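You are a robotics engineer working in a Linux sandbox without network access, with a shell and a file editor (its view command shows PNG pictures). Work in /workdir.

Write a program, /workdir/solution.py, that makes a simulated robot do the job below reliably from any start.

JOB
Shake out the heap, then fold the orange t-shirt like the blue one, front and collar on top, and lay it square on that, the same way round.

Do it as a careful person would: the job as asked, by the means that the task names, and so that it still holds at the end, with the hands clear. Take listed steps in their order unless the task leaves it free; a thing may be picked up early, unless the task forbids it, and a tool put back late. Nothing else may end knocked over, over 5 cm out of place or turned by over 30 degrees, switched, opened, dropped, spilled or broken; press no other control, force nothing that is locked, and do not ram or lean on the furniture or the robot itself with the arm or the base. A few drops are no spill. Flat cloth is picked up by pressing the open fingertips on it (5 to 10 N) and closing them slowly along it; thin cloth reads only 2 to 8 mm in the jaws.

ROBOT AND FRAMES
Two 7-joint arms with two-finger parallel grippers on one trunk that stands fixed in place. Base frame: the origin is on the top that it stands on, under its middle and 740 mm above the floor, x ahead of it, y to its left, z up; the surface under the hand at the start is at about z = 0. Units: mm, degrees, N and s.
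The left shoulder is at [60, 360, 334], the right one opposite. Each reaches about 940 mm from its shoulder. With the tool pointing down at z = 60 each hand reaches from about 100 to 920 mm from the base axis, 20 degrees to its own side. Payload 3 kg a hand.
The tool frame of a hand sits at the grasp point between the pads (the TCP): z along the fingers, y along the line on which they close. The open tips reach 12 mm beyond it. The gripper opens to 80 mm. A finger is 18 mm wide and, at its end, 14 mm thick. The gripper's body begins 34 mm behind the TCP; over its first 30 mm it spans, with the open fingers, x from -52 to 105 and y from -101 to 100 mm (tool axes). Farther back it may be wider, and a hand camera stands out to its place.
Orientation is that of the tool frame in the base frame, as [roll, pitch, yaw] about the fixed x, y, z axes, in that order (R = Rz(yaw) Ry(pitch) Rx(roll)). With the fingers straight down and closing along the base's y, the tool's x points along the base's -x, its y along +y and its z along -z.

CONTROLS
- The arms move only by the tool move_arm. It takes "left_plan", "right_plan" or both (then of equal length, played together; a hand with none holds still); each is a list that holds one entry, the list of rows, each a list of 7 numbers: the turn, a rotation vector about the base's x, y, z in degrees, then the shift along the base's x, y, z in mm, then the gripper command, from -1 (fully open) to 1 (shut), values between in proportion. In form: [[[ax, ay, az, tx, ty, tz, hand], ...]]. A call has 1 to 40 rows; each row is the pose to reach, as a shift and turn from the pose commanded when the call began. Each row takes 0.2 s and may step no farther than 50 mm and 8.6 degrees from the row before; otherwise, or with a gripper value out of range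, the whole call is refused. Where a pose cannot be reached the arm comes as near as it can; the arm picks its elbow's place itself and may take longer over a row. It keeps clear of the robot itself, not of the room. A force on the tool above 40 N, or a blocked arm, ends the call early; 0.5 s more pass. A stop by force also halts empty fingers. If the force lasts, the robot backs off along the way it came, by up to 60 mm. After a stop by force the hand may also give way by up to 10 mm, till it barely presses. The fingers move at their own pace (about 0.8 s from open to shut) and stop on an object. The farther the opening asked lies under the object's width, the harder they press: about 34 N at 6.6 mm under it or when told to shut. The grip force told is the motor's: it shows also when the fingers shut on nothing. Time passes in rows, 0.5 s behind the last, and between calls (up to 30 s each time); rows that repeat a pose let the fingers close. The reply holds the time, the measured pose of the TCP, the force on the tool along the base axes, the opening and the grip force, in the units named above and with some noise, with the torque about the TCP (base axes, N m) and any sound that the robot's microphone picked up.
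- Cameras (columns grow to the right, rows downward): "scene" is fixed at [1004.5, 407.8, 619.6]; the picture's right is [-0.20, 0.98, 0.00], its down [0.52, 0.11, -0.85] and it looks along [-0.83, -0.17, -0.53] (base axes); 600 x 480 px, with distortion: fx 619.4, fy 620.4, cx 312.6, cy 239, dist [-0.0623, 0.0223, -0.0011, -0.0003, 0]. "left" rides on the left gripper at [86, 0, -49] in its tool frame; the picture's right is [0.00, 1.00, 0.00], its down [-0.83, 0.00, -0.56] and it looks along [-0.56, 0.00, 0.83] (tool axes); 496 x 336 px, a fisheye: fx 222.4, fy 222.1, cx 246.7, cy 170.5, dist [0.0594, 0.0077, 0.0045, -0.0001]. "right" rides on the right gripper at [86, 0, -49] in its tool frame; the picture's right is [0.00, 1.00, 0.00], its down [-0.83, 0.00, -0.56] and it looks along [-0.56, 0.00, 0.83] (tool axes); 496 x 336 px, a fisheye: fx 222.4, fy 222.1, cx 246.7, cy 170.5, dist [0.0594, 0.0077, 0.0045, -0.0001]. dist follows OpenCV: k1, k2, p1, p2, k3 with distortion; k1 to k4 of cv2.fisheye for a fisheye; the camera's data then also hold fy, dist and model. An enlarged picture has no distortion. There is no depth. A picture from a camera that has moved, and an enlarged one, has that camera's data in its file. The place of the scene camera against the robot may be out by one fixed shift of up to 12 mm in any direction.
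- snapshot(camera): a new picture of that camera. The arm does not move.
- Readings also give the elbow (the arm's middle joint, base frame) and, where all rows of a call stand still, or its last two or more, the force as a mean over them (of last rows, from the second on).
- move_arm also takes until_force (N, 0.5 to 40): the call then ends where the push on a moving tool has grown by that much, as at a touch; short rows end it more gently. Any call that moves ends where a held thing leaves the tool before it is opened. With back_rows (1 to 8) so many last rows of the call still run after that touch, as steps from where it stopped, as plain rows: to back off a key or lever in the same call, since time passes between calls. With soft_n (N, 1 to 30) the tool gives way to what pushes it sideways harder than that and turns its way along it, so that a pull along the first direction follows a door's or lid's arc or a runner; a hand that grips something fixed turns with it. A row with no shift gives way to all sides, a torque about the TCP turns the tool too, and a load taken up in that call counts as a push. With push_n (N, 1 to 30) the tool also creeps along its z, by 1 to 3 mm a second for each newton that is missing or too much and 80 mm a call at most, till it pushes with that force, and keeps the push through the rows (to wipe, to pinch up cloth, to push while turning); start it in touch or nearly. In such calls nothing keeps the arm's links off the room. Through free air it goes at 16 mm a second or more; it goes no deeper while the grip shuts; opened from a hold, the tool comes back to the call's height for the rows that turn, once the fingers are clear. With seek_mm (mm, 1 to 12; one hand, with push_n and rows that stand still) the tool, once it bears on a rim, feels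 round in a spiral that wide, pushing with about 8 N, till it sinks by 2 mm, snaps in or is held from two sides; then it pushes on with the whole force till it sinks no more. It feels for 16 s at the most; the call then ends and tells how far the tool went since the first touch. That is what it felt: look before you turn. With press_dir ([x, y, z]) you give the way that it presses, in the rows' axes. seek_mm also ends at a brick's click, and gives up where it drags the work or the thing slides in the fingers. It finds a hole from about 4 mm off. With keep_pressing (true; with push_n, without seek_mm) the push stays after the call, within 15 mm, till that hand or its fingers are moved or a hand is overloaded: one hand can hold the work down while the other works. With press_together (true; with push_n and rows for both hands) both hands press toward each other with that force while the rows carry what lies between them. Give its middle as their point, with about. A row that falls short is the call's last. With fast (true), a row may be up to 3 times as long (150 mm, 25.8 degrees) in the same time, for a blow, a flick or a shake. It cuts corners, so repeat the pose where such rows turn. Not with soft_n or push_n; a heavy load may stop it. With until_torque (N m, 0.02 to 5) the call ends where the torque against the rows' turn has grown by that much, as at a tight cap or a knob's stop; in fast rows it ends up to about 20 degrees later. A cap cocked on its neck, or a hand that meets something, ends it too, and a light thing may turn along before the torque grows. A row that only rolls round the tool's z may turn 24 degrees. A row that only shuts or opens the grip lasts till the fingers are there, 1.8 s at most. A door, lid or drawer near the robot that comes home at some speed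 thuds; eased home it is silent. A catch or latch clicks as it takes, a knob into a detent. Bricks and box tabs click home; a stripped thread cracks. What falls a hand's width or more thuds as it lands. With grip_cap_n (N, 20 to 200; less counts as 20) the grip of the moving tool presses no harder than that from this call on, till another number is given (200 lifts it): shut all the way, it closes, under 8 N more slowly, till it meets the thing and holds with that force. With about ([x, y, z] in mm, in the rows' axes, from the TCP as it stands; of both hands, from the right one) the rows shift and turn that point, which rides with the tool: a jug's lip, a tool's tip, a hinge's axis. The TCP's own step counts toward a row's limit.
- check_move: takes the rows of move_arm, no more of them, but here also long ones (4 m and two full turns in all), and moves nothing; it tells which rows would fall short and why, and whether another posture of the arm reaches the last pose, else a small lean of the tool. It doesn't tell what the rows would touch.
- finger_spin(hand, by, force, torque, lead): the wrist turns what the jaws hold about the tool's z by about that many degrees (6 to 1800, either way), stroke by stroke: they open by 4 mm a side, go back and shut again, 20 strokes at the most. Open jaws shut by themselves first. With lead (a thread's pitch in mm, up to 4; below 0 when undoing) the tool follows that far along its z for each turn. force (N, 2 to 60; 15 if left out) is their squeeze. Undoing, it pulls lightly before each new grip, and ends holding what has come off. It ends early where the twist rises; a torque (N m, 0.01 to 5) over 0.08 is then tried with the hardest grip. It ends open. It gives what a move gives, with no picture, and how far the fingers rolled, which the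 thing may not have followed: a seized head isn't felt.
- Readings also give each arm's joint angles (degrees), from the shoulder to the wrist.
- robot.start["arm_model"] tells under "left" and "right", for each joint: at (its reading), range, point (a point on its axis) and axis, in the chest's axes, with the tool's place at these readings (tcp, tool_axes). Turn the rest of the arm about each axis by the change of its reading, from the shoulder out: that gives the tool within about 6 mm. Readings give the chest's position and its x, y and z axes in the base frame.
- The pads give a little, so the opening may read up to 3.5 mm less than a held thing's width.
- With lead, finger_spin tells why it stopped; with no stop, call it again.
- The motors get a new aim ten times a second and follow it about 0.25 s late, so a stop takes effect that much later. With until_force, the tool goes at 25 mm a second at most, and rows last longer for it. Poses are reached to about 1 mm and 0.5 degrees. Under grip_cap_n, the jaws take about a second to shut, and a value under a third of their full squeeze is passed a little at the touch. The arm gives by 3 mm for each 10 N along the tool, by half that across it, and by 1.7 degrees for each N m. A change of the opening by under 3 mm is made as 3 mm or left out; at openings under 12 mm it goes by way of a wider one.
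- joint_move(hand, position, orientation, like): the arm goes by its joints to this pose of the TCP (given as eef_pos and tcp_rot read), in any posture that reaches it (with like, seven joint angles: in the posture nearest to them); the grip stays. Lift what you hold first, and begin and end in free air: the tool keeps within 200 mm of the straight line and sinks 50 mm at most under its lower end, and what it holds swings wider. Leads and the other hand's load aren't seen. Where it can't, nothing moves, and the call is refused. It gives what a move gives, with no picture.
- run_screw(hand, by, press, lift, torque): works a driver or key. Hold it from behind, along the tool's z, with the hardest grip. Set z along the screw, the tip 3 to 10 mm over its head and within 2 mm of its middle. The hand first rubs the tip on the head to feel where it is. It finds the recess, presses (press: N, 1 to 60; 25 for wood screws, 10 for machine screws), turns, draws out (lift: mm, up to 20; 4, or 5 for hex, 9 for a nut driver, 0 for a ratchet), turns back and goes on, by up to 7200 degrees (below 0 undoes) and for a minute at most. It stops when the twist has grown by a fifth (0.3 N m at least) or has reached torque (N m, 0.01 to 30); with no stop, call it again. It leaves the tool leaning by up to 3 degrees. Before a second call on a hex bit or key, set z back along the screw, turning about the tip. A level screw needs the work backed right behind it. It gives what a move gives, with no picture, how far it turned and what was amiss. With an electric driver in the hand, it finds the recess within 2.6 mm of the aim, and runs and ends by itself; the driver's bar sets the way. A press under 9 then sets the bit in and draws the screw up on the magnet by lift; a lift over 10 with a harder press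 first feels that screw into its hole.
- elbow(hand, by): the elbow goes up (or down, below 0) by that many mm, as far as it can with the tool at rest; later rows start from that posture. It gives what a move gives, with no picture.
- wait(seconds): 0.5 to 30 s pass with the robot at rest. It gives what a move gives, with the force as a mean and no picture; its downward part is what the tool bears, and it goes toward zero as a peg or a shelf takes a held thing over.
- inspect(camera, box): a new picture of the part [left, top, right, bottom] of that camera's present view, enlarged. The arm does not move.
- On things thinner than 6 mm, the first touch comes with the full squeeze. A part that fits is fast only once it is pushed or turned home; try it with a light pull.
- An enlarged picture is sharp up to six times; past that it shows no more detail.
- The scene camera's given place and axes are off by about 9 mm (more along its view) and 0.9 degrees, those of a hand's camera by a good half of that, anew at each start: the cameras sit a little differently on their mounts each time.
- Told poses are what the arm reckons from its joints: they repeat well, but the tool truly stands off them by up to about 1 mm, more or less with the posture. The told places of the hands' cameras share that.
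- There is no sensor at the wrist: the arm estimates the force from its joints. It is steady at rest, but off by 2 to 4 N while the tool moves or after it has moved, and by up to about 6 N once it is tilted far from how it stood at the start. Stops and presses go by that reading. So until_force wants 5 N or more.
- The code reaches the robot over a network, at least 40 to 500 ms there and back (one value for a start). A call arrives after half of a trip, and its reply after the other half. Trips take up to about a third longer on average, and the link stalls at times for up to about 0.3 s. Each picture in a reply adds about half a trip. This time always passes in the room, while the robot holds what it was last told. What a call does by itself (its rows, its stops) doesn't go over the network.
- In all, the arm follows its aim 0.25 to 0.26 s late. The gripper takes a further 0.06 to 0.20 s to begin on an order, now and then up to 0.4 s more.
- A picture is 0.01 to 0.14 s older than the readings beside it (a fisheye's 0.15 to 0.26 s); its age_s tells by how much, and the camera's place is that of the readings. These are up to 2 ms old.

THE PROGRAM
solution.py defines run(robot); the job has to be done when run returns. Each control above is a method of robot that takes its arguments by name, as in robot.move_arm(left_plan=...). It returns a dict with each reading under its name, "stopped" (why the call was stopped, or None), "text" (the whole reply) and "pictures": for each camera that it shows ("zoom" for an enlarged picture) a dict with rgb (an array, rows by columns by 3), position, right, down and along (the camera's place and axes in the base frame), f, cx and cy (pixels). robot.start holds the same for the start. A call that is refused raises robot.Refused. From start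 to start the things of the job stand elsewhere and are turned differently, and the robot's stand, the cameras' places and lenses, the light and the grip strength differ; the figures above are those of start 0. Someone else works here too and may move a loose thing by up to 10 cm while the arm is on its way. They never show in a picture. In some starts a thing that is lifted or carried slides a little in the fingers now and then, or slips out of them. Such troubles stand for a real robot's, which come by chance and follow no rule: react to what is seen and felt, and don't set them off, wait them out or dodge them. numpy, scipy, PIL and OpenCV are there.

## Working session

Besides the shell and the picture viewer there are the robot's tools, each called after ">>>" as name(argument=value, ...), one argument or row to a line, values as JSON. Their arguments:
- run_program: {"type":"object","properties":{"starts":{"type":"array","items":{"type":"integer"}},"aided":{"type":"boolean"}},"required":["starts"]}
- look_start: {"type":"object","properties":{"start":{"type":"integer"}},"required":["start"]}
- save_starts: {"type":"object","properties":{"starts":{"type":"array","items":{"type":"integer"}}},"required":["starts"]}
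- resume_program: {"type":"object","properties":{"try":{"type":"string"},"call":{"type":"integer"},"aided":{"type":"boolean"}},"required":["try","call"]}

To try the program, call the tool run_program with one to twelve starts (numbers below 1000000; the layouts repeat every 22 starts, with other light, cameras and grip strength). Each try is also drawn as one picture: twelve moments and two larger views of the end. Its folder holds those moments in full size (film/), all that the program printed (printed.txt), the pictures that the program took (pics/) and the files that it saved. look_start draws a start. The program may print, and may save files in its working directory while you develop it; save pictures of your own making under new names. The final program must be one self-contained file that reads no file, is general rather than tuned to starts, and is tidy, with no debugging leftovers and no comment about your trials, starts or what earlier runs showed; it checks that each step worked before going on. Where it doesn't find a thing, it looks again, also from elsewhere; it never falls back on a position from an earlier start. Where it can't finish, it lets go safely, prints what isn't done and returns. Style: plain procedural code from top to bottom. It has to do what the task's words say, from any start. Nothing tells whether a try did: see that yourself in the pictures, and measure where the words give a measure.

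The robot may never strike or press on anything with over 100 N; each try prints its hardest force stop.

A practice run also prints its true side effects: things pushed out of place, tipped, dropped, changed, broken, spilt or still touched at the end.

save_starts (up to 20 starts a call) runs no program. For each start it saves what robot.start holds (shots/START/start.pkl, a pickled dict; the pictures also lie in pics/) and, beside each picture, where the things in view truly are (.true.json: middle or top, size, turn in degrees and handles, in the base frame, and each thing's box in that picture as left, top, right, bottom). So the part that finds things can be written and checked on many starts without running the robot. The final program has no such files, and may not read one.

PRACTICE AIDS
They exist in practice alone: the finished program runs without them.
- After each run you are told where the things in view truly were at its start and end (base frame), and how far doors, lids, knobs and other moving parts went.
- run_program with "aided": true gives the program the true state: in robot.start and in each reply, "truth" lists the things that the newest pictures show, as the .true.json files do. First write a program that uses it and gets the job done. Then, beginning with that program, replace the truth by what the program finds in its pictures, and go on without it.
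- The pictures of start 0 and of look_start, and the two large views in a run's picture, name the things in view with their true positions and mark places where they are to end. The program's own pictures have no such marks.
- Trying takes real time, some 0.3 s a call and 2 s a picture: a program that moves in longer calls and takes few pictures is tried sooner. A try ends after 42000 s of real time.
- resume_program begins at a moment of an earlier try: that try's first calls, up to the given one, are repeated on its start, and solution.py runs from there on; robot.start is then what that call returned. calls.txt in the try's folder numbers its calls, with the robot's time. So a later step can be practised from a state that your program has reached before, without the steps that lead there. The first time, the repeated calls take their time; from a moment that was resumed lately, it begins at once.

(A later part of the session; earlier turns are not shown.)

```bash
cd /workdir && cat dev/parts/6_*.py; cat dev/hooks.py
```

```text
# ---------------------------------------------------------------- folding

def widths(shirt, frame, places=(-60, -90, -120)):
    """How far the cloth reaches to the left and to the right at these places of its length."""
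    return np.array([[edge_along(shirt, frame, t, 1j * side) for t in places] for side in (1, -1)])


def top_of(shirt, lay):
    """The frame of a shirt that was laid by its hem, and whether it lies ready to be folded."""
    model = pattern(TOP + [-165 + 170j, -175 + 145j, -260 + 145j])
    model = part_of(model, (model[0].real > -58) | (model[0].real < -180))
    _, frame = best_fit(shirt, model, lay[1] * heading(np.arange(-8, 9, 2)))
    shoulders = matched(shirt["edge"], model, frame)[model[0].real > -58].mean()
    return frame, shoulders > 0.55 and widths(shirt, frame)[:, 1:].min() > 110 and not face_up(shirt, place(frame, -145))


def fold_side(shirt, frame, side, along, line, least):
    """Pinches the shirt's edge and turns it over onto the back, so that it folds at about this line.

    The pinch is set down no nearer to the middle than least. Where the hands have no room, it moves toward the collar.
    """
    inward, sweep = -1j * side * frame[1], np.linspace(0, np.pi, 7)[1:]
    choices = []
    for ahead in (0, 12, 24, 40, 60):
        edge = min(edge_along(shirt, frame, along + ahead, 1j * side), 200)
        start = place(frame, along + ahead + 1j * side * (edge - 32))
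        for askew in (0, 15, 30, 50):
            goal = place(frame, along + ahead + askew + 1j * side * max(2 * line - edge - 10, least))
            p = start + (goal - start) * (1 - np.cos(sweep)) / 2
            z = np.interp(sweep, [0, np.pi], [height(start, 5) + 18, height(goal) + 30]) + min(0.55 * abs(goal - start), 60) * np.sin(sweep)
            for h in HANDS:
                for angle in pair_angle(inward * np.array([1j, -1j])):
                    grips, way = holding([h], start, 0, angle), holding([h], p, z, angle)
                    spare = min(pinch_room(grips, 28, inward), room(way).min(), 20)
                    effort = abs(angle - 90) / 50 + awkward(h, start) / 20 + abs(start - SHOULDER[h]) / 100
                    choices.append((spare - 5 * over(-spare) - effort - 0.6 * ahead - 0.4 * askew, spare, grips, way))
    _, spare, grips, way = max(choices, key=lambda c: c[0])
    if spare < -5:
        raise RuntimeError("the shirt's side is out of reach")
    pinch(grips, 28, inward)
    go(way)
    check_hold(grips)
    let_go(grips, inward, 30, 8, 15)


def s_way(frame, base, span, inset):
    """The hands' way that lays the hanging shirt in this frame: hem first, then the chest back over it."""
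    along = np.array([52, 52, -46, -114, -142, -112, -42, 12, 44]) + (INSET - inset) * np.r_[np.zeros(6), 0.5, 0.8, 1]
    z = np.array([405, 365, 295, 210, 165, 180, 160, 108, LAST_Z]) + (INSET - inset) * np.r_[np.ones(6), 0.7, 0.4, 0]
    origin, direction = np.asarray(frame[0])[..., None], np.asarray(frame[1])[..., None]
    spans = np.maximum(span + np.array([0, 0, 0, 0, 0, 3, 6, 10, 10]), 124)
    return holding(HANDS, origin + direction * along, z + base, pair_angle(direction / 1j), spans, 15)


def free_spot(span, inset):
    """A frame on the bare table where the folded shirt can be laid and be fetched by one hand."""
    spot, direction, _ = spots(np.arange(200, 601, 20), np.arange(-400, 401, 20), 180 + np.arange(-45, 46, 15))
    carrier = min(HANDS, key=lambda h: abs(scene["pile"][0] - SHOULDER[h]))
    frame = (spot, direction)
    cost = crowding(frame, [130 + 110j, -130 + 110j]) + 2 * awkward(carrier, place(frame, -60))
    cost += sum(pair_cost((spot, -direction), t + 72j) for t in (140, -110)) + abs(direction - scene["pile"][1]) * 20
    k = cheapest(cost, lambda k: room(s_way((spot[k], direction[k]), 0, span, inset)).min(-1))
    return spot[k], direction[k]


def fold_in_half(shirt, frame):
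    """Lifts the shirt by its shoulders and lays it folded on the pile, or beside it if both hands cannot get there."""
    asides = np.array([1, -1]) * (np.clip(widths(shirt, frame, (-50, -65)).mean(1), 78, 98) - 15)
    for inset in INSET + np.arange(0, 41, 10):
        grips, inward = pair_grips(shirt, frame, asides, inset)
        if pinch_room(grips, 28, inward) > -5:
            break
    span = abs(flat(grips["left"] - grips["right"]))
    spot = None if room(s_way(scene["pile"], scene["pile_top"], span, inset)).min() > 2 else free_spot(span, inset)
    base = 0 if spot else scene["pile_top"]
    pinch(grips, 28, inward)
    scene["lay"] = None, None
    lift({h: way[0] for h, way in s_way(spot or scene["pile"], base, span, inset).items()}, 45)
    follow_pile([corrected(p) for p in snap(HANDS)])
    target = spot or scene["pile"]
    scene["shirt"] = target[0]
    go(s_way(target, base, span, inset))
    check_hold(HANDS)
    let_go(HANDS, target[1], 24, 18 + inset)
    scene["lay"] = "folded", None


def fold(shirt, frame):
    """Does the next fold of the shirt that lies face down in this frame. False if it no longer lends itself to that."""
    collar = pattern(TOP)
    in_place = matched(shirt["edge"], collar, frame)[abs(collar[0].imag) < 70].mean() > 0.4
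    upper, lower = np.arange(-60, -131, -10), np.arange(-170, -150 - edge_along(shirt, frame, -150, -1), -5)
    sleeves, hem = widths(shirt, frame, upper), widths(shirt, frame, lower)
    scene["folds"] += 1
    if not in_place or sleeves.min() < 62 or lower.size < 4 or scene["folds"] > 6:
        return False
    limit = FOLD_LINE + 8 + 4 * scene["folds"]
    if sleeves.max() > limit + 20:
        steps = [(side, np.clip(upper[reach.argmax()] - 8, -100, -78), FOLD_LINE, 8)
                 for side, reach in zip((1, -1), sleeves) if reach.max() > limit + 20]
    elif hem.max() > limit - 4:
        steps = [(side, lower[reach.argmax()] + 8, FOLD_LINE - 8, 22) for side, reach in zip((1, -1), hem) if reach.max() > limit - 4]
    else:
        steps = [(side, upper[reach.argmax()], FOLD_LINE, 8) for side, reach in zip((1, -1), sleeves) if reach.max() > limit]
    for step in steps:
        fold_side(shirt, frame, *step)
    if not steps:
        fold_in_half(shirt, frame)
    return True


def folded_frame(shirt):
    """The frame of the shirt if it lies neatly folded, front up, else None."""
    if not face_up(shirt, shirt["middle"]) or not 0.7 < area(shirt["mask"]) / 32000 < 1.4:
        return None
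    points = shirt["edge"][0]
    turn = heading(cv2.minAreaRect(np.c_[points.real, points.imag].astype("f4"))[2]) * 1j ** np.arange(4)
    direction = turn[np.argmax(((shirt["middle"] - shirt["print"].mean()) / turn).real)]
    q = points / direction
    low, high = (np.percentile(q.real, k) + 1j * np.percentile(q.imag, k) for k in (2, 98))
    frame, size = ((low + high) / 2 * direction, direction), high - low
    filled = area(shirt["mask"]) / (size.real * size.imag)
    print_at = local(frame, shirt["print"].mean())
    neat = abs(size.real - 192) < 22 and abs(size.imag - 172) < 22 and filled > 0.85 and abs(print_at.imag) < 22
    return frame if neat else None


def off_target(frame):
    """How far the folded shirt's corners are from where they belong."""
    corners = np.array([95 + 84j, 95 - 84j, -95 + 84j, -95 - 84j])
    miss = local(scene["pile"], place(frame, corners)) - corners
    return max(abs(miss.real).max(), abs(miss.imag).max())


def carry(shirt, frame):
    """Takes the folded shirt by the middle of its fold and lays it on the pile, collar end first."""
    start = place(frame, 46 - edge_along(shirt, frame, 0, -1))
    goal, direction = scene["pile"]
    p = np.r_[start + frame[1] * np.array([16, 76, 76]), goal + direction * np.array([95, 85, 10, -52])]
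    z = np.r_[height(start) + np.array([90, 200, 240]), scene["pile_top"] + np.array([225, 160, 95, 27])]
    choices = []
    for h in HANDS:
        for first in pair_angle(frame[1] * np.array([1j, -1j])):
            for full_turn in (-360, 0, 360):
                turn = np.angle(direction / frame[1], deg=True) + full_turn
                grips = holding([h], start, 0, first)
                way = holding([h], p, z, first + turn * np.array([0, 0, 0, 1, 1, 1, 1]))
                spare = min(pinch_room(grips, 44, frame[1]), room(way).min(), 30)
                choices.append((spare - abs(turn) / 50, grips, way))
    spare, grips, way = max(choices, key=lambda c: c[0])
    if spare < -8:
        raise RuntimeError("the pile is out of reach")
    pinch(grips, 44, frame[1], 4)
    go(way)
    check_hold(grips)
    scene["shirt"] = goal
    let_go(grips, -direction, 44)


# ---------------------------------------------------------------- the job

def advance():
    """Looks at the shirt and does the next step. True once it lies folded on the pile."""
    how, frame = scene["lay"]
    if how is None and shut_hands():
        return pass_on(shut_hands()[0])
    shirt = look() if scene["shirt"] is not None else None
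    if shirt is None:
        set_down(shut_hands())
        scene["shirt"] = survey(now["dice"].uniform(-12, 12) if "camera_error" in scene else 0)
        return False
    if how == "by the hem" and scene["hitches"] < 2:
        top, ready = top_of(shirt, frame)
        if ready:
            how, frame = "face down", top
            scene.update(lay=(how, frame), folds=0)
    if how in ("by two tips", "by the hem") and scene["hitches"] < 2:
        return spread_further(shirt, frame)
    if how == "face down" and fold(shirt, frame):
        return False
    if how == "folded" and (frame := folded_frame(shirt)):
        return off_target(frame) < 20 or carry(shirt, frame)
    return spread_by_tip(shirt, abs(shirt["edge"][0] - shirt["middle"]))


def run(robot):
    scene.clear()
    scene.update(shirt=None, lay=(None, None), hitches=0)
    now.clear()
    now.update(robot=robot, reply=robot.start, dice=np.random.default_rng(0))
    take_bearings(HANDS)
    for _ in range(ROUNDS):
        try:
            if advance():
                print("The orange t-shirt lies folded on the blue one.")
                return
            scene["hitches"] = 0
        except (RuntimeError, robot.Refused) as hitch:
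            print("step broken off:", hitch)
            scene["hitches"] += 1
            recover(scene["hitches"] < 2)
            if scene["hitches"] > 7:
                break
    recover(False)
    print("Not done: the orange t-shirt does not lie neatly folded on the blue one.")


# ======== dev hooks
import os, time, pickle, traceback
_T0 = time.time(); _N = [0]
_MOCK = os.environ.get("MOCKDIR")
LIMIT = float(os.environ.get("LIMIT", 420))
def say(*a):
    with open("log.txt", "a") as f: f.write(" ".join(map(str, a)) + "\n")
print = say
def _c(p): return f"({p.real:.0f},{p.imag:.0f})"
def _f(fr): return _c(fr[0]) + f"@{np.angle(fr[1], deg=True):.0f}"
def _t(): return f"t={now['reply']['time']:.0f} c={_V.get('calls')}"
def _wrap(name, after=None, before=None):
    f = globals()[name]
    def g(*a, **k):
        if before: before(*a, **k)
        r = f(*a, **k)
        if after: after(r, *a, **k)
        return r
    globals()[name] = g
_V = {"tag": "start"}
def _tag(t): return lambda *a, **k: _V.update(tag=t)
def _save():
    if "im" in _V: cv2.imwrite(_V["name"], _V["im"][::-1, ::-1, ::-1])
def _px(p): q = (np.asarray(p) - _V["o"]) / 1.5; return np.stack([q.imag, q.real], -1).round().astype("i4")
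def _dots(P, c):
    for q in _px(P): cv2.circle(_V["im"], tuple(map(int, q)), 0, c)
def _truth(key):
    return [t for t in _V.get("truth") or [] if key in t["name"]]
def _after_follow(r, pics):
    _V["pic"] = pics[0]
    if len(pics) > 1: say("   hang", _true_in((np.mean([flat(now[h]) for h in HANDS]), 1j * unit(flat(now["left"]) - flat(now["right"])))))
    if abs(_V.get("pile", 0) - scene["pile"][0]) > 4: say("   pile", _f(scene["pile"]), [(t["centre"], t.get("yaw")) for t in _truth("blue") + _truth("yellow")]); _V["pile"] = scene["pile"][0]
_wrap("follow_pile", _after_follow)
def _after_look(sh, p, z=0):
    _N[0] += 1
    c = sh["middle"] if sh else p
    _V["o"] = c - 300 - 300j; g = _V["o"] + 1.5 * (np.arange(400)[:, None] + 1j * np.arange(400))
    _V["im"] = np.clip(np.exp(np.nan_to_num(from_above(_V["pic"], height(g) + 4, g))) * 1.4, 0, 255).astype("u1")
    _V["name"] = f"v_{_N[0]:02d}.png"
    pickle.dump({"pic": _V["pic"], "scene": dict(scene), "truth": _V.get("truth"), "last": _V.get("last"), "now": {h: now[h] for h in HANDS}}, open(f"s_{_N[0]:02d}.pkl", "wb"))
    if sh: _dots(sh["edge"][0], (0, 255, 0))
    _dots(even_outline(place(scene["pile"], mirrored(FOLDED)))[0][::2], (255, 255, 255))
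    if "last" in _V: _dots(place(_V["last"], np.r_[np.arange(-60, 61, 6) * 1j, -np.arange(0, 90, 6)]), (120, 120, 255))
    for t in _truth("orange"):
        if "own_corners" in t:
            for k, q in enumerate(_px(flat(np.array(t["own_corners"] + [t["neck"]])))): cv2.putText(_V["im"], "o", (int(q[0]) - 4, int(q[1]) + 3), 0, 0.45, [(255, 0, 255), (255, 0, 255), (0, 0, 0), (0, 0, 0), (255, 255, 255)][k], 1)
    _save()
    if abs(_V.get("blue", 0) - (b := sum(flat(np.array(t["centre"])) for t in _truth("blue")))) > 3 and b: _V["blue"] = b; say("   blue at", _c(b), [t.get("yaw") for t in _truth("blue")])
    say(f"L{_N[0]} {_t()} real={time.time()-_T0:.0f} step={_V['tag']}", sh and f"mid {_c(sh['middle'])} area {area(sh['mask'])/1000:.0f} print {len(sh['print'])*CELL**2:.0f} whole {sh['whole']} held {shut_hands()}")
_wrap("glance", _after_look)
def _after_fit(r, sh, model, dirs):
    if r[0] > 0.62: _dots(place(r[1], model[0]), (80, 200, 255)); _save()
    say(f"   fit {len(model[0])} {r[0]:.2f} {_f(r[1])}")
_wrap("best_fit", _after_fit)
_wrap("top_of", lambda r, sh, lay: say("   top", _f((local(lay, r[0][0]), r[0][1] / lay[1])), r[1], widths(sh, r[0]).astype(int).tolist()))
def _before_pinch(grips, opening, inward=0, least=0):
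    if "im" in _V:
        for h, g in grips.items():
            d = 1j * heading(g[3]) * opening / 2; m = flat(g) - inward * opening / 2
            cv2.line(_V["im"], *[tuple(map(int, q)) for q in _px([m - d, m + d])], (255, 255, 0) if h == "left" else (0, 255, 255), 2)
        _save()
    _V["tries"] = []
def _hands(hs): return " ".join(f"{h[0]}{now[h][:6].round().astype(int).tolist()} op {now['reply'][h+'_opening']}" for h in hs)
_wrap("pinch", lambda r, grips, *a, **k: say("   pinch", _t(), _hands(grips), *_V["tries"]), _before_pinch)
def _after_go(r, ways, speed=45, may_stop=False, **k):
    R = now["reply"]
    if may_stop:
        h = list(ways)[0]; _V["tries"].append(f"[z{R[h+'_eef_pos'][2]} F{R[h+'_wrist_force'][2]:.0f}{' STOP' if R['stopped'] else ''}" if k else f"{R[h+'_opening']}{' STOP' if R['stopped'] else ''}]")
    for h in ways:
        if not _MOCK:
            e = np.linalg.norm(arm_balls(h, now[h])[0][len(HAND_BALLS)] - R[h + "_elbow"])
            if e > 130 and abs(e - _V.get("e", 0)) > 30: _V["e"] = e; say("   elbow off", h, round(e), now[h].round().tolist(), R[h + "_joint angles"])
            q5 = R[h + "_joint angles"][4]
            if abs(q5) > 50 and abs(q5 - _V.get("q5" + h, 0)) > 25: _V["q5" + h] = q5; say("   wrist off", h, now[h].round().tolist(), R[h + "_joint angles"])
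_wrap("go", _after_go)
def _after_lay(r, hands, frame, laid, cost, drop, span=0, halt=999):
    _V["last"] = r[0]; _V["tag"] = "hem" if halt < 999 else "line" if len(hands) == 1 else "tips"
    say("   laid", _V["tag"], _f(r[0]), r[1], f"span {span:.0f} off pile {off_pile(r[0][0]):.0f}", _t(), _hands(hands))
def _after_daisy(r, lay):
    _V["d"] = _V.get("d", 0) + 1
    pickle.dump({"pics": _V["snap"], "scene": dict(scene), "frame": lay, "truth": _V.get("truth"), "now": {h: now[h] for h in HANDS}}, open(f"m_{_V['d']}.pkl", "wb"))
    say("   daisy", r, _true_in(lay))
_wrap("snap", lambda r, hs: _V.update(snap=r)); _wrap("daisy_ahead", _after_daisy)
_wrap("make_way", lambda r, h, *a: say("   made way", _hands([h])) or _V.update(tag="way"))
_wrap("flat_hem", lambda r, *a: r and say("   flat hem")); _wrap("flat_shoulders", lambda r, *a: r and say("   flat shoulders"))
_wrap("shake_and_lay", _after_lay)
_wrap("fold_side", None, lambda sh, fr, side, along, *a: _V.update(tag="sleeve" if along > -140 else "corner")); _wrap("fold_in_half", None, _tag("folded")); _wrap("carry", None, _tag("carried"))
def _shot(tag):
    if _MOCK or not _V.get("film"): return
    p = np.mean([now[h][:3] for h in shut_hands()], 0) - [0, 0, 120] if shut_hands() else in_space(scene["shirt"], 40)
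    c = _V["scenecam"]; x, y, d = (p - c["position"]) @ camera_axes(c); r = min(c["f"] * (200 if shut_hands() else 160) / abs(d), 299)
    u, v = np.clip(c["cx"] + c["f"] * x / d, r, 600 - r), np.clip(c["cy"] + c["f"] * y / d, min(r, 240), 480 - min(r, 240))
    try: z = now["robot"].inspect(camera="scene", box=[max(0, int(u - r)), max(0, int(v - r)), min(600, int(u + r)), min(480, int(v + r))])["pictures"]["zoom"]["rgb"]
    except now["robot"].Refused: return
    _V["k"] = _V.get("k", 0) + 1; cv2.imwrite(f"x_{_V['k']:02d}{tag}.png", z[..., ::-1])
_wrap("lift", lambda *a: _V["tag"] == "folded" and _shot("hang"))
_wrap("let_go", lambda *a: _V["tag"] in ("folded", "carried") and _shot("done"), lambda *a: _V["tag"] in ("folded", "carried") and _shot("laid"))
_wrap("let_go", None, lambda hs, *a, **k: say("   release", _t(), _hands(hs)))
_wrap("recover", None, lambda k: say("   recover", _t(), _hands(HANDS), _V.get("tries", "")) or _V.update(tag=_V["tag"].rstrip("X") + "X"))
_wrap("survey", lambda r, *a: say("survey", _t(), r, "pile" in scene and (_f(scene["pile"]), round(scene["pile_top"]), scene["table"][1].round().tolist(), scene["camera_error"].round(1).tolist())))
def _true_in(fr):
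    return [np.round(np.c_[local(fr, flat(P)).real, local(fr, flat(P)).imag, P[:, 2]]).astype(int).tolist() for P in [np.array(t["own_corners"] + [t["neck"], t["centre"]]) for t in _truth("orange") if "own_corners" in t]]
def _shape_in(fr):
    return [(np.round(np.c_[local(fr, flat(P)).real, local(fr, flat(P)).imag, P[:, 2]]).astype(int).tolist(), t["top_z"], t["lies_open"]) for t in _truth("orange") for P in [np.array(t["corners"])]]
_wrap("fold", None, lambda sh, fr: say("   widths", widths(sh, fr, range(-60, -361, -30)).astype(int).tolist(), _true_in(fr)))
def _after_folded(r, sh):
    q = local(r or scene["pile"], sh["edge"][0])
    say("   folded", r and (_f((local(scene["pile"], r[0]), r[1] / scene["pile"][1])), round(off_target(r))), "size", round(np.ptp(q.real)), round(np.ptp(q.imag)))
    say("   true", _true_in(r if r and abs(r[0] - scene["pile"][0]) > 100 else scene["pile"]), [(t["centre"], t.get("yaw")) for t in _truth("blue")], _f(scene["pile"]))
    say("   shape", _shape_in(r if r and abs(r[0] - scene["pile"][0]) > 100 else scene["pile"]))
    if not _MOCK:
        z = now["robot"].inspect(camera=_V["pic"]["hand"], box=[178, 60, 318, 200])["pictures"]["zoom"]["rgb"]
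        cv2.imwrite(f"z_{_N[0]:02d}.png", z[..., ::-1])
_wrap("folded_frame", _after_folded)
def _before_adv():
    if now["reply"]["time"] - now["robot"].start["time"] > LIMIT + 140 * (scene["lay"][0] in ("by the hem", "face down", "folded")): raise SystemExit
_wrap("advance", None, _before_adv)
_run = run
class _Spy:
    def __init__(s, r): s.r = r; s.start = r.start; s.Refused = r.Refused; _V["calls"] = 0
    def __getattr__(s, name):
        def f(**k):
            try: out = getattr(s.r, name)(**k)
            except s.Refused as e: say("   REFUSED", name, str(e)[:160], k.get("position", "")); raise
            _V["calls"] += 1
            if "short" in out.get("text", ""): say("   TEXT", out["text"][max(0, out["text"].index("short") - 60):][:260].replace("\n", " "))
            if name == "snapshot": _V["truth"] = out.get("truth")
            return out
        return f
def run(robot):
    if "scene" in robot.start.get("pictures", {}): _V["scenecam"] = robot.start["pictures"]["scene"]; _V["film"] = True
    try: _run(_Spy(robot))
    except SystemExit: say("time limit")
    except Exception: say(traceback.format_exc()[-900:])
    say("end", _t(), f"real={time.time()-_T0:.0f}")
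_go = go
def go(*a, **k):
    try: return _go(*a, **k)
    except RuntimeError as e:
        if "no room" in str(e):
            hs, m = now["m"][0]; i, j = np.unravel_index(m.argmin(), m.shape)
            say("   NOROOM", (["arms"] + [h + x for h in hs for x in ("near", "far", "twist", "wristpole", "trunk", "pile")])[i], round(m.min()), f"row {j}/{m.shape[1]}", [f.name for f in traceback.extract_stack() if f.name not in ("g", "go")][-3:])
        raise
```

```bash
cd /workdir && cp -r dev/parts dev/parts_s3 2>/dev/null; cat dev/mock3.py; cat dev/st.py dev/ed.py dev/t31.py dev/t34.py; cat build.sh brief.sh mockall.sh; ls runs | tail -14
```

```text
# scripted cloth + IK check for the v2 program: mock3.py <layout> [variant]
import sys,os,pickle,numpy as np,cv2,shutil
from scipy.spatial.transform import Rotation as Rot
sys.path.insert(0,'/workdir/dev'); sys.path.insert(0,'/workdir'); import cal
from dry import Dry
from lib0 import project
L=int(sys.argv[1]); VAR=int(sys.argv[2]) if len(sys.argv)>2 else 0
d=f'/tmp/mock/{L}_{VAR}'; shutil.rmtree(d,ignore_errors=True); os.makedirs(d); os.chdir(d); os.environ['MOCKDIR']=d; os.environ['LIMIT']='700'
G={}; exec(compile(open('/workdir/solution.py').read(),'solution.py','exec'),G)
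SC=pickle.load(open('/workdir/dev/scenes.pkl','rb'))[L]
place,mirrored,flat,unit,local=G['place'],G['mirrored'],G['flat'],G['unit'],G['local']
C={'poly':SC['heap']+np.exp(1j*np.arange(14)*np.pi/7)*np.tile([105,80],7),'daisy':None,'tips':0,'hem':0,'line':0}
def dense(p): return np.concatenate([np.linspace(a,b,12) for a,b in zip(p,np.roll(p,-1))])
class M(Dry):
    def __init__(s,i): super().__init__(i,G['say']); s.sv=cal.survey(i)
    def move_arm(s,**k):
        r=super().move_arm(**k)
        for h in ('left','right'): s.r[h+'_opening']=r[h+'_opening']=max(r[h+'_opening'],5)
        return r
    def snapshot(s,camera):
        s.r['time']+=.4; s.n+=1
        for k,(h,p) in enumerate(s.sv):
            if h==camera: s.sv.pop(k); return {'pictures':{camera:p}}
        p=dict(s.start['pictures'][camera]); R=Rot.from_euler('xyz',s.r[camera+'_tcp_rot'],degrees=True)
        p['position']=list(np.array(s.r[camera+'_eef_pos'])+R.apply([86,0,-49]));p['right']=R.apply([0,1,0]);p['down']=R.apply([-.828,0,-.561]);p['along']=R.apply([-.561,0,.828])
        q=G['corrected']({**p,'hand':camera})
        im=np.zeros_like(p['rgb']); im[:]=(130,90,55)
        def fill(poly,z,c):
            u,v,_=project(q,G['in_space'](poly,z)); cv2.fillPoly(im,[(np.c_[u,v]*16).astype('i4')],c,cv2.LINE_8,4)
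        fill(dense(place(SC['pile'],mirrored(G['FOLDED']))),35,(55,75,95))
        P=dense(C['poly']); fill(P,G['height'](P)+4,(150,78,48))
        if C['daisy'] is not None: P=C['daisy']+43*np.exp(1j*np.arange(20)*np.pi/10); fill(P,G['height'](P)+4,(160,150,135))
        p['rgb']=im
        return {'pictures':{camera:p}}
def laid(r,hands,frame,l,cost,drop,span=0,halt=999):
    fr=r[0]; now=G['now']; back=min(local(fr,np.mean([flat(now[h]) for h in hands])).real-50,-150); C['daisy']=None
    def cut(P): q=local(fr,dense(P)); return place(fr,np.maximum(q.real,back)+1j*q.imag)
    if len(hands)==1: C['poly']=place(fr,np.array([60,10+45j,-290+50j,-290-50j,-55j]))
    elif halt==999:
        C['tips']+=1; kind=SCRIPT[min(C['tips'],len(SCRIPT))-1]
        C['poly']=cut(place(fr,{'apex':mirrored([-10,-10+5j,-150+150j,-260+150j]),'side':np.array([-260+170j,-60+180j,5+150j,0+60j,-10-175j,-260-170j]),'side2':np.array([-260+170j,-60+180j,5+150j,0+60j,-10-175j,-260-170j]).conj(),
            'hem':mirrored([0,143j,-200+143j,-260+180j]),'top':mirrored(G['TOP']+[-75+185j,-160+185j,-170+146j,-372+143j])}[kind]))
        if kind=='top' and C['hem']: C['daisy']=place(fr,-140)
    else:
        C['hem']+=1; C['fr']=fr
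        back=max(-r[1]-10,-365); C['poly']=cut(place(fr,mirrored(G['TOP']+[-75+195j,-160+185j,-170+146j,-372+143j])))
        if VAR and C['hem']==1: C['daisy']=place(fr,-140)
SCRIPT=['apex','side','top','hem','top','side2','hem'] if VAR else ['side2','side','hem']
G['_wrap']('shake_and_lay',laid)
def sleeve(r,shirt,frame,s,along,*a):
    q=local(C['fr'],dense(C['poly']) if len(C['poly'])<100 else C['poly']); lim=np.interp(q.real,[-330,-170],[135,88]) if along>-140 else 85
    C['poly']=place(C['fr'],q.real+1j*s*np.minimum(q.imag*s,lim))
G['_wrap']('fold_side',sleeve)
def packet(fr): C['poly']=place(fr,mirrored([88,97+48j,82+84j,-96+82j,-96])); C['daisy']=place(fr,-48)
def lg(r,hands,toward,*a):
    if len(hands)==2 and G['_V']['tag']=='folded': packet((G['scene']['shirt'],toward))
G['_wrap']('let_go',lg); G['_wrap']('carry',lambda *a: packet(G['scene']['pile']))
G['run'](M(L)); print(open('log.txt').read())
# helpers to replay perception on saved looks
import pickle,sys,glob,re,numpy as np,cv2
src=open('/workdir/dev/core.py').read().replace("    return np.min(np.broadcast_arrays(*margins), 0)","    now['m']=(list(poses),np.array(np.broadcast_arrays(*margins))); return np.min(np.broadcast_arrays(*margins), 0)")
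exec(src)
def why(j=None):
    hs,m=now['m']; m=m.reshape(len(m),-1) if j is None else m[:,j].reshape(len(m),-1); i,k=np.unravel_index(m.argmin(),m.shape)
    return (["arms"]+[h+x for h in hs for x in ("near","far","twist","wristpole","trunk","pile")])[i]+f"@{k} {m.min():.0f}"
def load(T,s,n):
    d=pickle.load(open(f'/workdir/runs/{T}_start{s}/s_{n:02d}.pkl','rb')); scene.clear(); scene.update(d['scene']); d['pic'].setdefault('shut',False); now.update(d.get('now') or {h:PARK[h] for h in HANDS})
    d['shirt']=find_shirt(from_above(d['pic'],height(GRID)+4))
    t=[t for t in d['truth'] or [] if 'orange' in t['name'] and 'own_corners' in t]
    d['P']=flat(np.array(t[0]['own_corners']+[t[0]['neck']])) if t else None
    return d
def looks(Ts,steps):
    for T in Ts:
        for f in sorted(glob.glob(f'/workdir/runs/{T}_start*/log.txt')):
            s=f.split('start')[-1].split('/')[0]
            for m in re.finditer(r'^L(\d+) .*step=(\w+)(.*)',open(f).read(),re.M):
                if m[2] in steps: yield T,s,int(m[1]),m[2],m[3]
def sub(f,a,b):
    f='/workdir/dev/parts/'+f if not f.startswith('/') else f
    import glob; f=glob.glob(f+'*')[0]
    s=open(f).read(); assert s.count(a)==1,(f,a,s.count(a)); open(f,'w').write(s.replace(a,b))
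def between(f,a,b,new):
    import glob; f=glob.glob('/workdir/dev/parts/'+f+'*')[0]
    s=open(f).read(); assert s.count(a)==1,(a,s.count(a)); i=s.index(a); j=s.index(b,i+1) if b else len(s); open(f,'w').write(s[:i]+new+s[j:])
import sys; sys.path.insert(0,'/workdir')
from lib0 import grid
exec(open('/workdir/dev/st.py').read())
ims=[]
for f in sorted(glob.glob('/workdir/runs/039_*/m_*.pkl')):
    d=pickle.load(open(f,'rb')); scene.clear(); scene.update(d['scene']); lay=d['frame']
    g=place(lay,-330-280j+2*(np.arange(200)[:,None]+1j*np.arange(280)))
    for p in d['pics']:
        ims.append(cv2.putText(cv2.resize(p['rgb'],(280,200)),f[-18:],(3,14),0,.5,(255,255,0),1))
        ims.append(np.clip(np.exp(np.nan_to_num(from_above(corrected(p),height(g)+4,g)))*1.3,0,255).astype('u1')[::-1,::-1].copy())
grid(ims,4)
import sys,os; sys.path.insert(0,'/workdir')
exec(open('/workdir/dev/st.py').read())
if not os.path.exists('/tmp/hems2.pkl'):
    D=[]
    for T,s,n,st,_ in looks(['029','032','034','035','036','038','039'],['hem']):
        d=load(T,s,n)
        if d['P'] is None or not d['shirt'] or not d['shirt']['whole'] or area(d['shirt']['mask'])<75000 or abs(local(d['last'],d['P'][4]))>90: continue
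        if local(d['last'],d['P'][:2].mean()).real>-260: continue
        sh=d['shirt']; sh['mask']=np.packbits(sh['mask'])
        D.append((T,s,n,sh,d['last'],d['P']))
    pickle.dump(D,open('/tmp/hems2.pkl','wb'))
D=pickle.load(open('/tmp/hems2.pkl','rb'))
for d in D: d[3]['mask']=np.unpackbits(d[3]['mask'])[:GRID.size].reshape(GRID.shape)>0
def A(sh,lay): return top_of(sh,lay)[0]
def B(w,low):
    def f(sh,lay):
        model = pattern(TOP + [-165 + 170j, -175 + 143j, low + 143j])
        model = part_of(model, (abs(model[0].imag) < w) | (model[0].real < -180))
        return best_fit(sh, model, lay[1] * heading(np.arange(-6, 7, 2)))[1]
    return f
def C(k):
    def f(sh,lay):
        ts=np.arange(-290,-179,10.); w=widths(sh,lay,ts); mid=(w[0]-w[1])/2
        a,b=np.polyfit(ts+235,mid,1); d=unit(1+1j*a*k); o=-235+1j*b
        fr=(place(lay,o),lay[1]*d); top=max(edge_along(sh,fr,100+1j*y,1) for y in (-46,0,46))+100
        return place(fr,top),fr[1]
    return f
print(len(D))
for name,f in [('A',A),('lay',lambda s,l:l),('B85',B(85,-330)),('B110',B(110,-330)),('B171',B(171,-330)),('C0',C(0)),('C.5',C(.5)),('C1',C(1))]:
    E=np.array([[local(fr,P[4]).imag,local(fr,P[:2].mean()).imag,local(fr,P[4]).real,T=='039'] for T,s,n,sh,lay,P in D for fr in [f(sh,lay)]])
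    e=E[E[:,3]==0]; print(name,len(e),'mean',e[:,:3].mean(0).round(1),'sd',e[:,:3].std(0).round(1),'max',abs(e[:,:3]-e[:,:3].mean(0)).max(0).round(),'| pile: neck s',E[E[:,3]==1,0].round(),'t',E[E[:,3]==1,2].round())
#!/bin/bash
cd /workdir; cat dev/parts/[1-6]_*.py > dev/core.py
sed 's/^    return np.min(np.broadcast_arrays(\*margins), 0)/    now["m"] = [now.get("m", [0])[-1], (list(poses), np.array(np.broadcast_arrays(*margins)))]; return np.min(np.broadcast_arrays(*margins), 0)/' dev/core.py | cat - dev/hooks.py "$@" > solution.py; python3 -m py_compile solution.py && wc -l dev/core.py
#!/bin/bash
cd /workdir; date
for d in runs/$1_*; do s=${d##*start}; echo "== $s (L$((s%22))): $(grep -o 'step=[a-zX]*' $d/log.txt | cut -c6- | tr '\n' ' ') $(grep ^end $d/log.txt)"; grep -E 'broken|Error|Not done|lies folded|letting|  folded|widths' $d/log.txt | cut -c1-150 | uniq -c | sed 's/^ *1 //' | head -${2:-8}; done
#!/bin/bash
cd /workdir
for f in ${FACES:-0 1}; do for l in ${@:-0 1 2 3 5 6 7 9 10 12 14 19}; do echo "$l $f"; done; done | xargs -P2 -L1 sh -c 'timeout 500 python3 dev/mock3.py $0 $1 > /tmp/mock_$0_$1.txt 2>&1'
for f in ${FACES:-0 1}; do for l in ${@:-0 1 2 3 5 6 7 9 10 12 14 19}; do echo "== $l $f: $(grep -o 'step=[a-zX]*' /tmp/mock_${l}_$f.txt | cut -c6- | tr '\n' ' ') $(grep ^end /tmp/mock_${l}_$f.txt)"; grep -E '!!|broken|Error|Not done|letting' /tmp/mock_${l}_$f.txt | cut -c1-170 | uniq | head -4; done; done
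038_start206
038_start213
039_start1100
039_start1101
039_start1103
039_start1104
039_start1105
039_start1107
039_start1109
039_start1110
039_start1111
039_start1112
039_start1114
039_start1119
```

```bash
cd /workdir && cat all.py fold.py; cat dev/mock2.py | head -90
```

```text
# all.py <try> <starts,> [size] [cols]: every look but the 'line' ones without a pinch
from lib0 import *
import sys,re
T=sys.argv[1]; S=int(sys.argv[3]) if len(sys.argv)>3 else 200; n=int(sys.argv[4]) if len(sys.argv)>4 else 1600//S; ims=[]
for s in sys.argv[2].split(','):
    d=f'runs/{T}_start{s}'; txt=open(d+'/log.txt').read()
    for m in re.finditer(r'^L(\d+) .*step=(\w+).*\n((?:(?:   |step).*\n)*)',txt,re.M):
        if m[2] in('line','start') and 'pinch' not in m[3] and 'broken' not in m[3]: continue
        i=np.array(Image.open(f'{d}/v_{int(m[1]):02d}.png').convert('RGB'))[30:-30,30:-30]; i=cv2.resize(i,(S,S),interpolation=cv2.INTER_AREA)
        ims.append(cv2.putText(i,f'{s} {m[1]} {m[2]}'+(' !' if 'broken' in m[3] else ''),(2,12),0,.45,(255,255,0),1))
    ims+=[np.zeros((S,S,3),'u1')]*(-len(ims)%n)
grid(ims,n)
# fold.py <try> [starts] : per start: hem lay, after sleeves, hang, laid, done(z zoom)
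from lib0 import *
import sys,glob,re,os
T=sys.argv[1]; S=sys.argv[2].split(',') if len(sys.argv)>2 and sys.argv[2] else None; N=int(sys.argv[3]) if len(sys.argv)>3 else 270
ims=[]
def tile(f,tag,crop=0):
    o=np.zeros((N,N,3),'u1')
    if f and os.path.exists(f):
        i=np.array(Image.open(f).convert('RGB'))
        if crop: i=i[crop:-crop,crop:-crop]
        k=N/max(i.shape[:2]); i=cv2.resize(i,None,fx=k,fy=k,interpolation=cv2.INTER_AREA if k<1 else cv2.INTER_CUBIC); o[:i.shape[0],:i.shape[1]]=i[:N,:N]
    ims.append(cv2.putText(o,tag,(3,14),0,.5,(255,255,0),1))
for d in sorted(glob.glob(f'runs/{T}_*')):
    s=d.split('start')[-1]
    if S and s not in S: continue
    L=[(int(a),b) for a,b in re.findall(r'^L(\d+) .*step=(\w+)',open(d+'/log.txt').read(),re.M)]
    for j,(n,st) in enumerate(L):
        if st=='folded' and L[j-1][1]!='folded':
            h=max(m for m,t in L[:j] if t=='hem') if any(t=='hem' for m,t in L[:j]) else 1
            k=sum(1 for i in range(j) if L[i][1]=='folded' and L[i-1][1]!='folded')
            tile(f'{d}/v_{h:02d}.png',f'{s} L{h}',40); tile(f'{d}/v_{n-1:02d}.png',f'L{n-1}',40)
            for w in ('hang','laid'):
                x=sorted(glob.glob(f'{d}/x_*{w}.png')); tile(x[k] if len(x)>k else None,w)
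            tile(f'{d}/z_{n:02d}.png',f'L{n}')
grid(ims,5)
import sys,os,pickle,json,numpy as np,cv2,shutil
from scipy.spatial.transform import Rotation as Rot
sys.path.insert(0,'/workdir/dev'); sys.path.insert(0,'/workdir'); import kin, cal
L=int(sys.argv[1]); FACE=int(sys.argv[2]) if len(sys.argv)>2 else 0
d=f'/tmp/mock/{L}_{FACE}'; shutil.rmtree(d,ignore_errors=True); os.makedirs(d); os.chdir(d); os.environ['MOCKDIR']=d; os.environ['LIMIT']='450'
G={}; exec(compile(open('/workdir/solution.py').read(),'solution.py','exec'),G)
SC=pickle.load(open('/workdir/dev/scenes.pkl','rb'))[L]
place,mirrored,flat,unit=G['place'],G['mirrored'],G['flat'],G['unit']
class Refused(Exception): pass
C={'poly':SC['heap']+np.exp(1j*np.arange(14)*np.pi/7)*np.tile([105,80],7),'daisy':None}
def dense(p): return np.concatenate([np.linspace(a,b,12) for a,b in zip(p,np.roll(p,-1))])
class M:
    Refused=Refused
    def __init__(s,i):
        s.start=pickle.load(open(f'/workdir/shots/{i}/start.pkl','rb'))
        s.r=dict(s.start); s.r['pictures']={}; s.q={h:s.start[h+'_joint angles'] for h in ('left','right')}; s.n=0; s.sv=cal.survey(i); s.worst=[999,999]
    def move_arm(s,left_plan=None,right_plan=None,fast=False,**kw):
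        n=None; Q={}; s.n+=1; bad=''
        assert not(fast and 'push_n' in kw)
        for h,p in (('left',left_plan),('right',right_plan)):
            if p is None: continue
            json.dumps([p,fast,kw])
            a=np.array(p[0]); assert 1<=len(a)<=40 and a.shape[1]==7 and n in (None,len(a)); n=len(a)
            assert np.abs(a[:,6]).max()<=1,a[:,6]
            b=np.vstack([np.zeros(7),a]); k=3 if fast else 1
            assert np.linalg.norm(np.diff(b[:,3:6],axis=0),axis=1).max()<=50*k,'step'
            R=Rot.from_rotvec(b[:,:3],degrees=True)
            assert np.degrees((R[1:]*R[:-1].inv()).magnitude()).max()<=8.6*k,'turn'
            Q[h]=[]; R0=Rot.from_euler('xyz',s.r[h+'_tcp_rot'],degrees=True)
            for i in range(n):
                s.q[h],e,ea,mg=kin.ik(h,np.array(s.r[h+'_eef_pos'])+a[i,3:6],(R[i+1]*R0).as_matrix(),s.q[h],9); Q[h].append(s.q[h])
                if e>3 or ea>2: bad=f' REACH {h} row {i} {np.round(np.array(s.r[h+"_eef_pos"])+a[i,3:6])} e={e:.0f} {ea:.0f} q={np.round(s.q[h])}'
            s.r[h+'_eef_pos']=[round(float(v),1) for v in np.array(s.r[h+'_eef_pos'])+a[-1,3:6]]
            if 'push_n' in kw: s.r[h+'_eef_pos'][2]-=7
            s.r[h+'_tcp_rot']=list((R[-1]*Rot.from_euler('xyz',s.r[h+'_tcp_rot'],degrees=True)).as_euler('xyz',degrees=True))
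            s.r[h+'_opening']=max(4,40*(1-a[-1,6]))
        g=gp=999
        for i in range(n):
            sp=[kin.spheres(h,Q[h][i] if h in Q else s.q[h]) for h in ('left','right')]
            for k,h in enumerate(('left','right')):
                if kin.gap(sp[k],kin.POLE)<gp: info=(h,i,np.round(Q[h][i] if h in Q else s.q[h]),sp[k][np.argmin([kin.gap(b[None],kin.POLE) for b in sp[k]])].round(),sp[k][11].round())
            g=min(g,kin.gap(*sp)); gp=min(gp,kin.gap(sp[0],kin.POLE),kin.gap(sp[1],kin.POLE))
        if bad or g<5 or gp<10: G['say'](f'!! call {s.n} gap {g:.0f} pole {gp:.0f}',bad,info)
        s.r['time']=round(s.r['time']+.2*n+.8,1); s.r['stopped']=None
        return dict(s.r)
    def wait(s,seconds): s.r['time']+=seconds+.3; return dict(s.r)
    def snapshot(s,camera):
        s.r['time']+=.4
        for k,(h,p) in enumerate(s.sv):
            if h==camera: s.sv.pop(k); return {'pictures':{camera:p}}
        p=dict(s.start['pictures'][camera]); R=Rot.from_euler('xyz',s.r[camera+'_tcp_rot'],degrees=True)
        p['position']=list(np.array(s.r[camera+'_eef_pos'])+R.apply([86,0,-49]));p['right']=R.apply([0,1,0]);p['down']=R.apply([-.828,0,-.561]);p['along']=R.apply([-.561,0,.828])
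        from lib0 import project
        q=G['corrected']({**p,'hand':camera})
        im=np.zeros_like(p['rgb']); im[:]=(130,90,55)
        def fill(poly,z,c):
            u,v,_=project(q,G['in_space'](poly,z)); cv2.fillPoly(im,[(np.c_[u,v]*16).astype('i4')],c,cv2.LINE_8,4)
        fill(dense(place(SC['pile'],mirrored(G['FOLDED']))),35,(55,75,95))
        P=dense(C['poly']); fill(P,G['height'](P)+4,(150,78,48))
        if C['daisy'] is not None: P=C['daisy']+43*np.exp(1j*np.arange(20)*np.pi/10); fill(P,G['height'](P)+4,(160,150,135))
        p['rgb']=im
        return {'pictures':{camera:p}}
lg=G['let_go']
def let_go(hands,toward,opening,stroke=0,climb=0):
    now,scene=G['now'],G['scene']; P=[flat(now[h]) for h in hands]; m=np.mean(P); caller=sys._getframe(1); name=caller.f_code.co_name; v=caller.f_locals
    S=dense(mirrored(G['SHIRT'])); C['daisy']=None
    if name=='hang_and_lay':
        a=v['away'][v['k']]; laid=v['laid'][v['k']]
        if len(hands)==1: C['poly']=place((m,a),np.array([-15+12j,-15-12j,300-80j,min(laid,395)-50j,340+10j,350+70j]))
        elif v['drop']==350:
            u=caller.f_back.f_locals; ph=flat(now[u['h']]); d=unit(2*m-2*ph); org=ph-18*d-36*a+143*a+372*d; fr=(org,d)
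            C['poly']=place(fr,S.real+1j*np.clip(S.imag,-176,176)); C['fr']=fr
            heldside=np.sign((-a/d).imag)   # +1: held corner is on the frame's left
            if (heldside>0)!=(u['k']==0): C['daisy']=place(fr,-145)
        elif v['drop']<330:
            fr=(m+a*(min(laid,270)-372),-a); C['poly']=place(fr,np.minimum(S.real,min(laid,270)-362)+1j*S.imag); C['chir']=FACE
            if FACE: C['daisy']=place(fr,-150)
        else:
            fr=(m+a*(laid-15),a); C['poly']=place(fr,np.maximum(S.real,-laid-15)+1j*np.clip(S.imag,-176,176)); C['fr']=fr
            good=v['cost'].__name__=='fold_cost'; natural=((P[0]-P[1])/a).imag>0
            if good!=natural: C['daisy']=place(fr,-145)
    elif name=='fold_sleeve':
        q=G['local'](C['fr'],C['poly']); lim=86+np.maximum(-q.real-150,0)*.25; s=v['side']; C['poly']=place(C['fr'],q.real+1j*s*np.minimum(q.imag*s,lim))
    else:
        fr=v['target'] if name=='fold_in_half' else scene['pile']; C['poly']=place(fr,mirrored([88,97+48j,82+84j,-96+82j,-96])); C['daisy']=place(fr,-48)
    lg(hands,toward,opening,stroke,climb)
G['let_go']=let_go
G['run'](M(L)); print(open('log.txt').read())
```

```bash
cd /workdir && ./brief.sh 039 3 | cut -c1-200; python3 all.py 039 1100,1103,1107,1104 200 8
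```

```text
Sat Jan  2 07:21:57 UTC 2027
== 1100 (L0): start line tips way way line tips tips hem sleeve corner corner folded  end t=359 c=167 real=2181
   widths [[142, 162, 143, 126, 132, 138, 143, 151, 155, 153, 93], [160, 193, 190, 162, 146, 145, 142, 139, 135, 135, 134]] [[[-373, -135, 6], [-335, 
   widths [[96, 97, 83, 91, 97, 100, 106, 111, 117, 120, 93], [98, 100, 104, 101, 98, 100, 104, 103, 108, 110, 111]] [[[-375, -94, 23], [-343, 87, 9],
   widths [[99, 97, 85, 86, 89, 87, 85, 86, 84, 80, 78], [98, 100, 107, 104, 103, 100, 92, 81, 68, 62, 51]] [[[-365, -15, 30], [-343, 17, 6], [-93, 9,
== 1101 (L1): start line tips way way line tips tips tips tips tips line tips tips way way line  end t=424 c=190 real=2939
== 1103 (L3): start line tips way tips way tips way line tips way line line lineX line tips way line tips  end t=443 c=205 real=3514
      2 step broken off: the shirt is out of reach
== 1104 (L4): start line tips tips tips tips tips way way line tips tips way way line tips tips way way tips way way  end t=444 c=206 real=3737
== 1105 (L5): start line tips way way line tips way tips tips tips way way line tips tips way way line tips way tips way way line  end t=469 c=230 real=3570
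== 1107 (L7): start line tips tips hem sleeve corner sleeve line tips tips way way line  end t=423 c=181 real=2645
   widths [[134, 154, 134, 133, 138, 142, 147, 154, 159, 166, 114], [165, 219, 211, 197, 152, 144, 140, 135, 131, 123, 121]] [[[-387, -110, 11], [-340
   widths [[117, 104, 112, 115, 125, 137, 145, 152, 156, 161, 81], [104, 105, 100, 98, 96, 96, 99, 102, 105, 108, 114]] [[[-375, -98, 13], [-335, 150,
   widths [[119, 109, 111, 93, 87, 84, 81, 78, 75, 77, 74], [104, 105, 102, 101, 98, 99, 94, 95, 95, 93, 88]] [[[-372, -50, 4], [-333, 8, 27], [-114, 
== 1109 (L9): start line tips tips tips hem sleeveX sleeveX sleeveX sleeveX sleeveX sleeveX line tips tips tips way line tips tips way tips way way line  end t=437 c=208 real=3251
   widths [[153, 166, 142, 137, 138, 141, 142, 145, 144, 138, 0], [151, 165, 170, 152, 144, 142, 141, 141, 143, 120, 0]] [[[-304, -139, 21], [-329, 13
step broken off: the shirt's side is out of reach
   widths [[153, 166, 142, 137, 138, 141, 142, 143, 144, 138, 0], [151, 165, 170, 152, 143, 142, 144, 144, 143, 115, 0]] [[[-304, -139, 21], [-329, 13
== 1110 (L10): start line tips way way tips tips way tips way tips way way tips way way tips tips way way tips way tips tips way way line tips  end t=426 c=217 real=3491
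== 1111 (L11): start line tips tips tips way way tips way way tips way tips way line tips way line tips way tips way way line  end t=473 c=220 real=3474
== 1112 (L12): start line line tips tips way line tips tips way line tips way tips way wayX wayX wayX  end t=428 c=210 real=3022
step broken off: no room for the move
step broken off: the right hand holds no cloth
== 1114 (L14): start line line lineX line tips way tips way way line tips way tips tips hem sleeveX line tips way way  end t=457 c=209 real=3252
      2 step broken off: the shirt is out of reach
   widths [[149, 168, 163, 140, 136, 138, 140, 140, 141, 141, 143], [175, 186, 192, 155, 143, 141, 141, 142, 140, 141, 144]] [[[-370, -136, 8], [-367,
step broken off: the shirt's side is out of reach
== 1119 (L19): start line tips tips hem sleeveX sleeveX sleeveX sleeveX sleeveX sleeveX line tips way tips way way tips tips way way line tips tips line tips tips way way line  end t=488 c=248 real=34
   widths [[137, 155, 170, 152, 142, 139, 139, 139, 139, 141, 139], [159, 166, 166, 156, 144, 142, 142, 142, 142, 145, 147]] [[[-368, -149, 8], [-375,
step broken off: the shirt's side is out of reach
   widths [[100, 100, 82, 87, 67, 77, 92, 109, 126, 134, 81], [149, 161, 159, 151, 134, 137, 137, 140, 140, 142, 142]] [[[-371, -142, 11], [-329, 135,
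```

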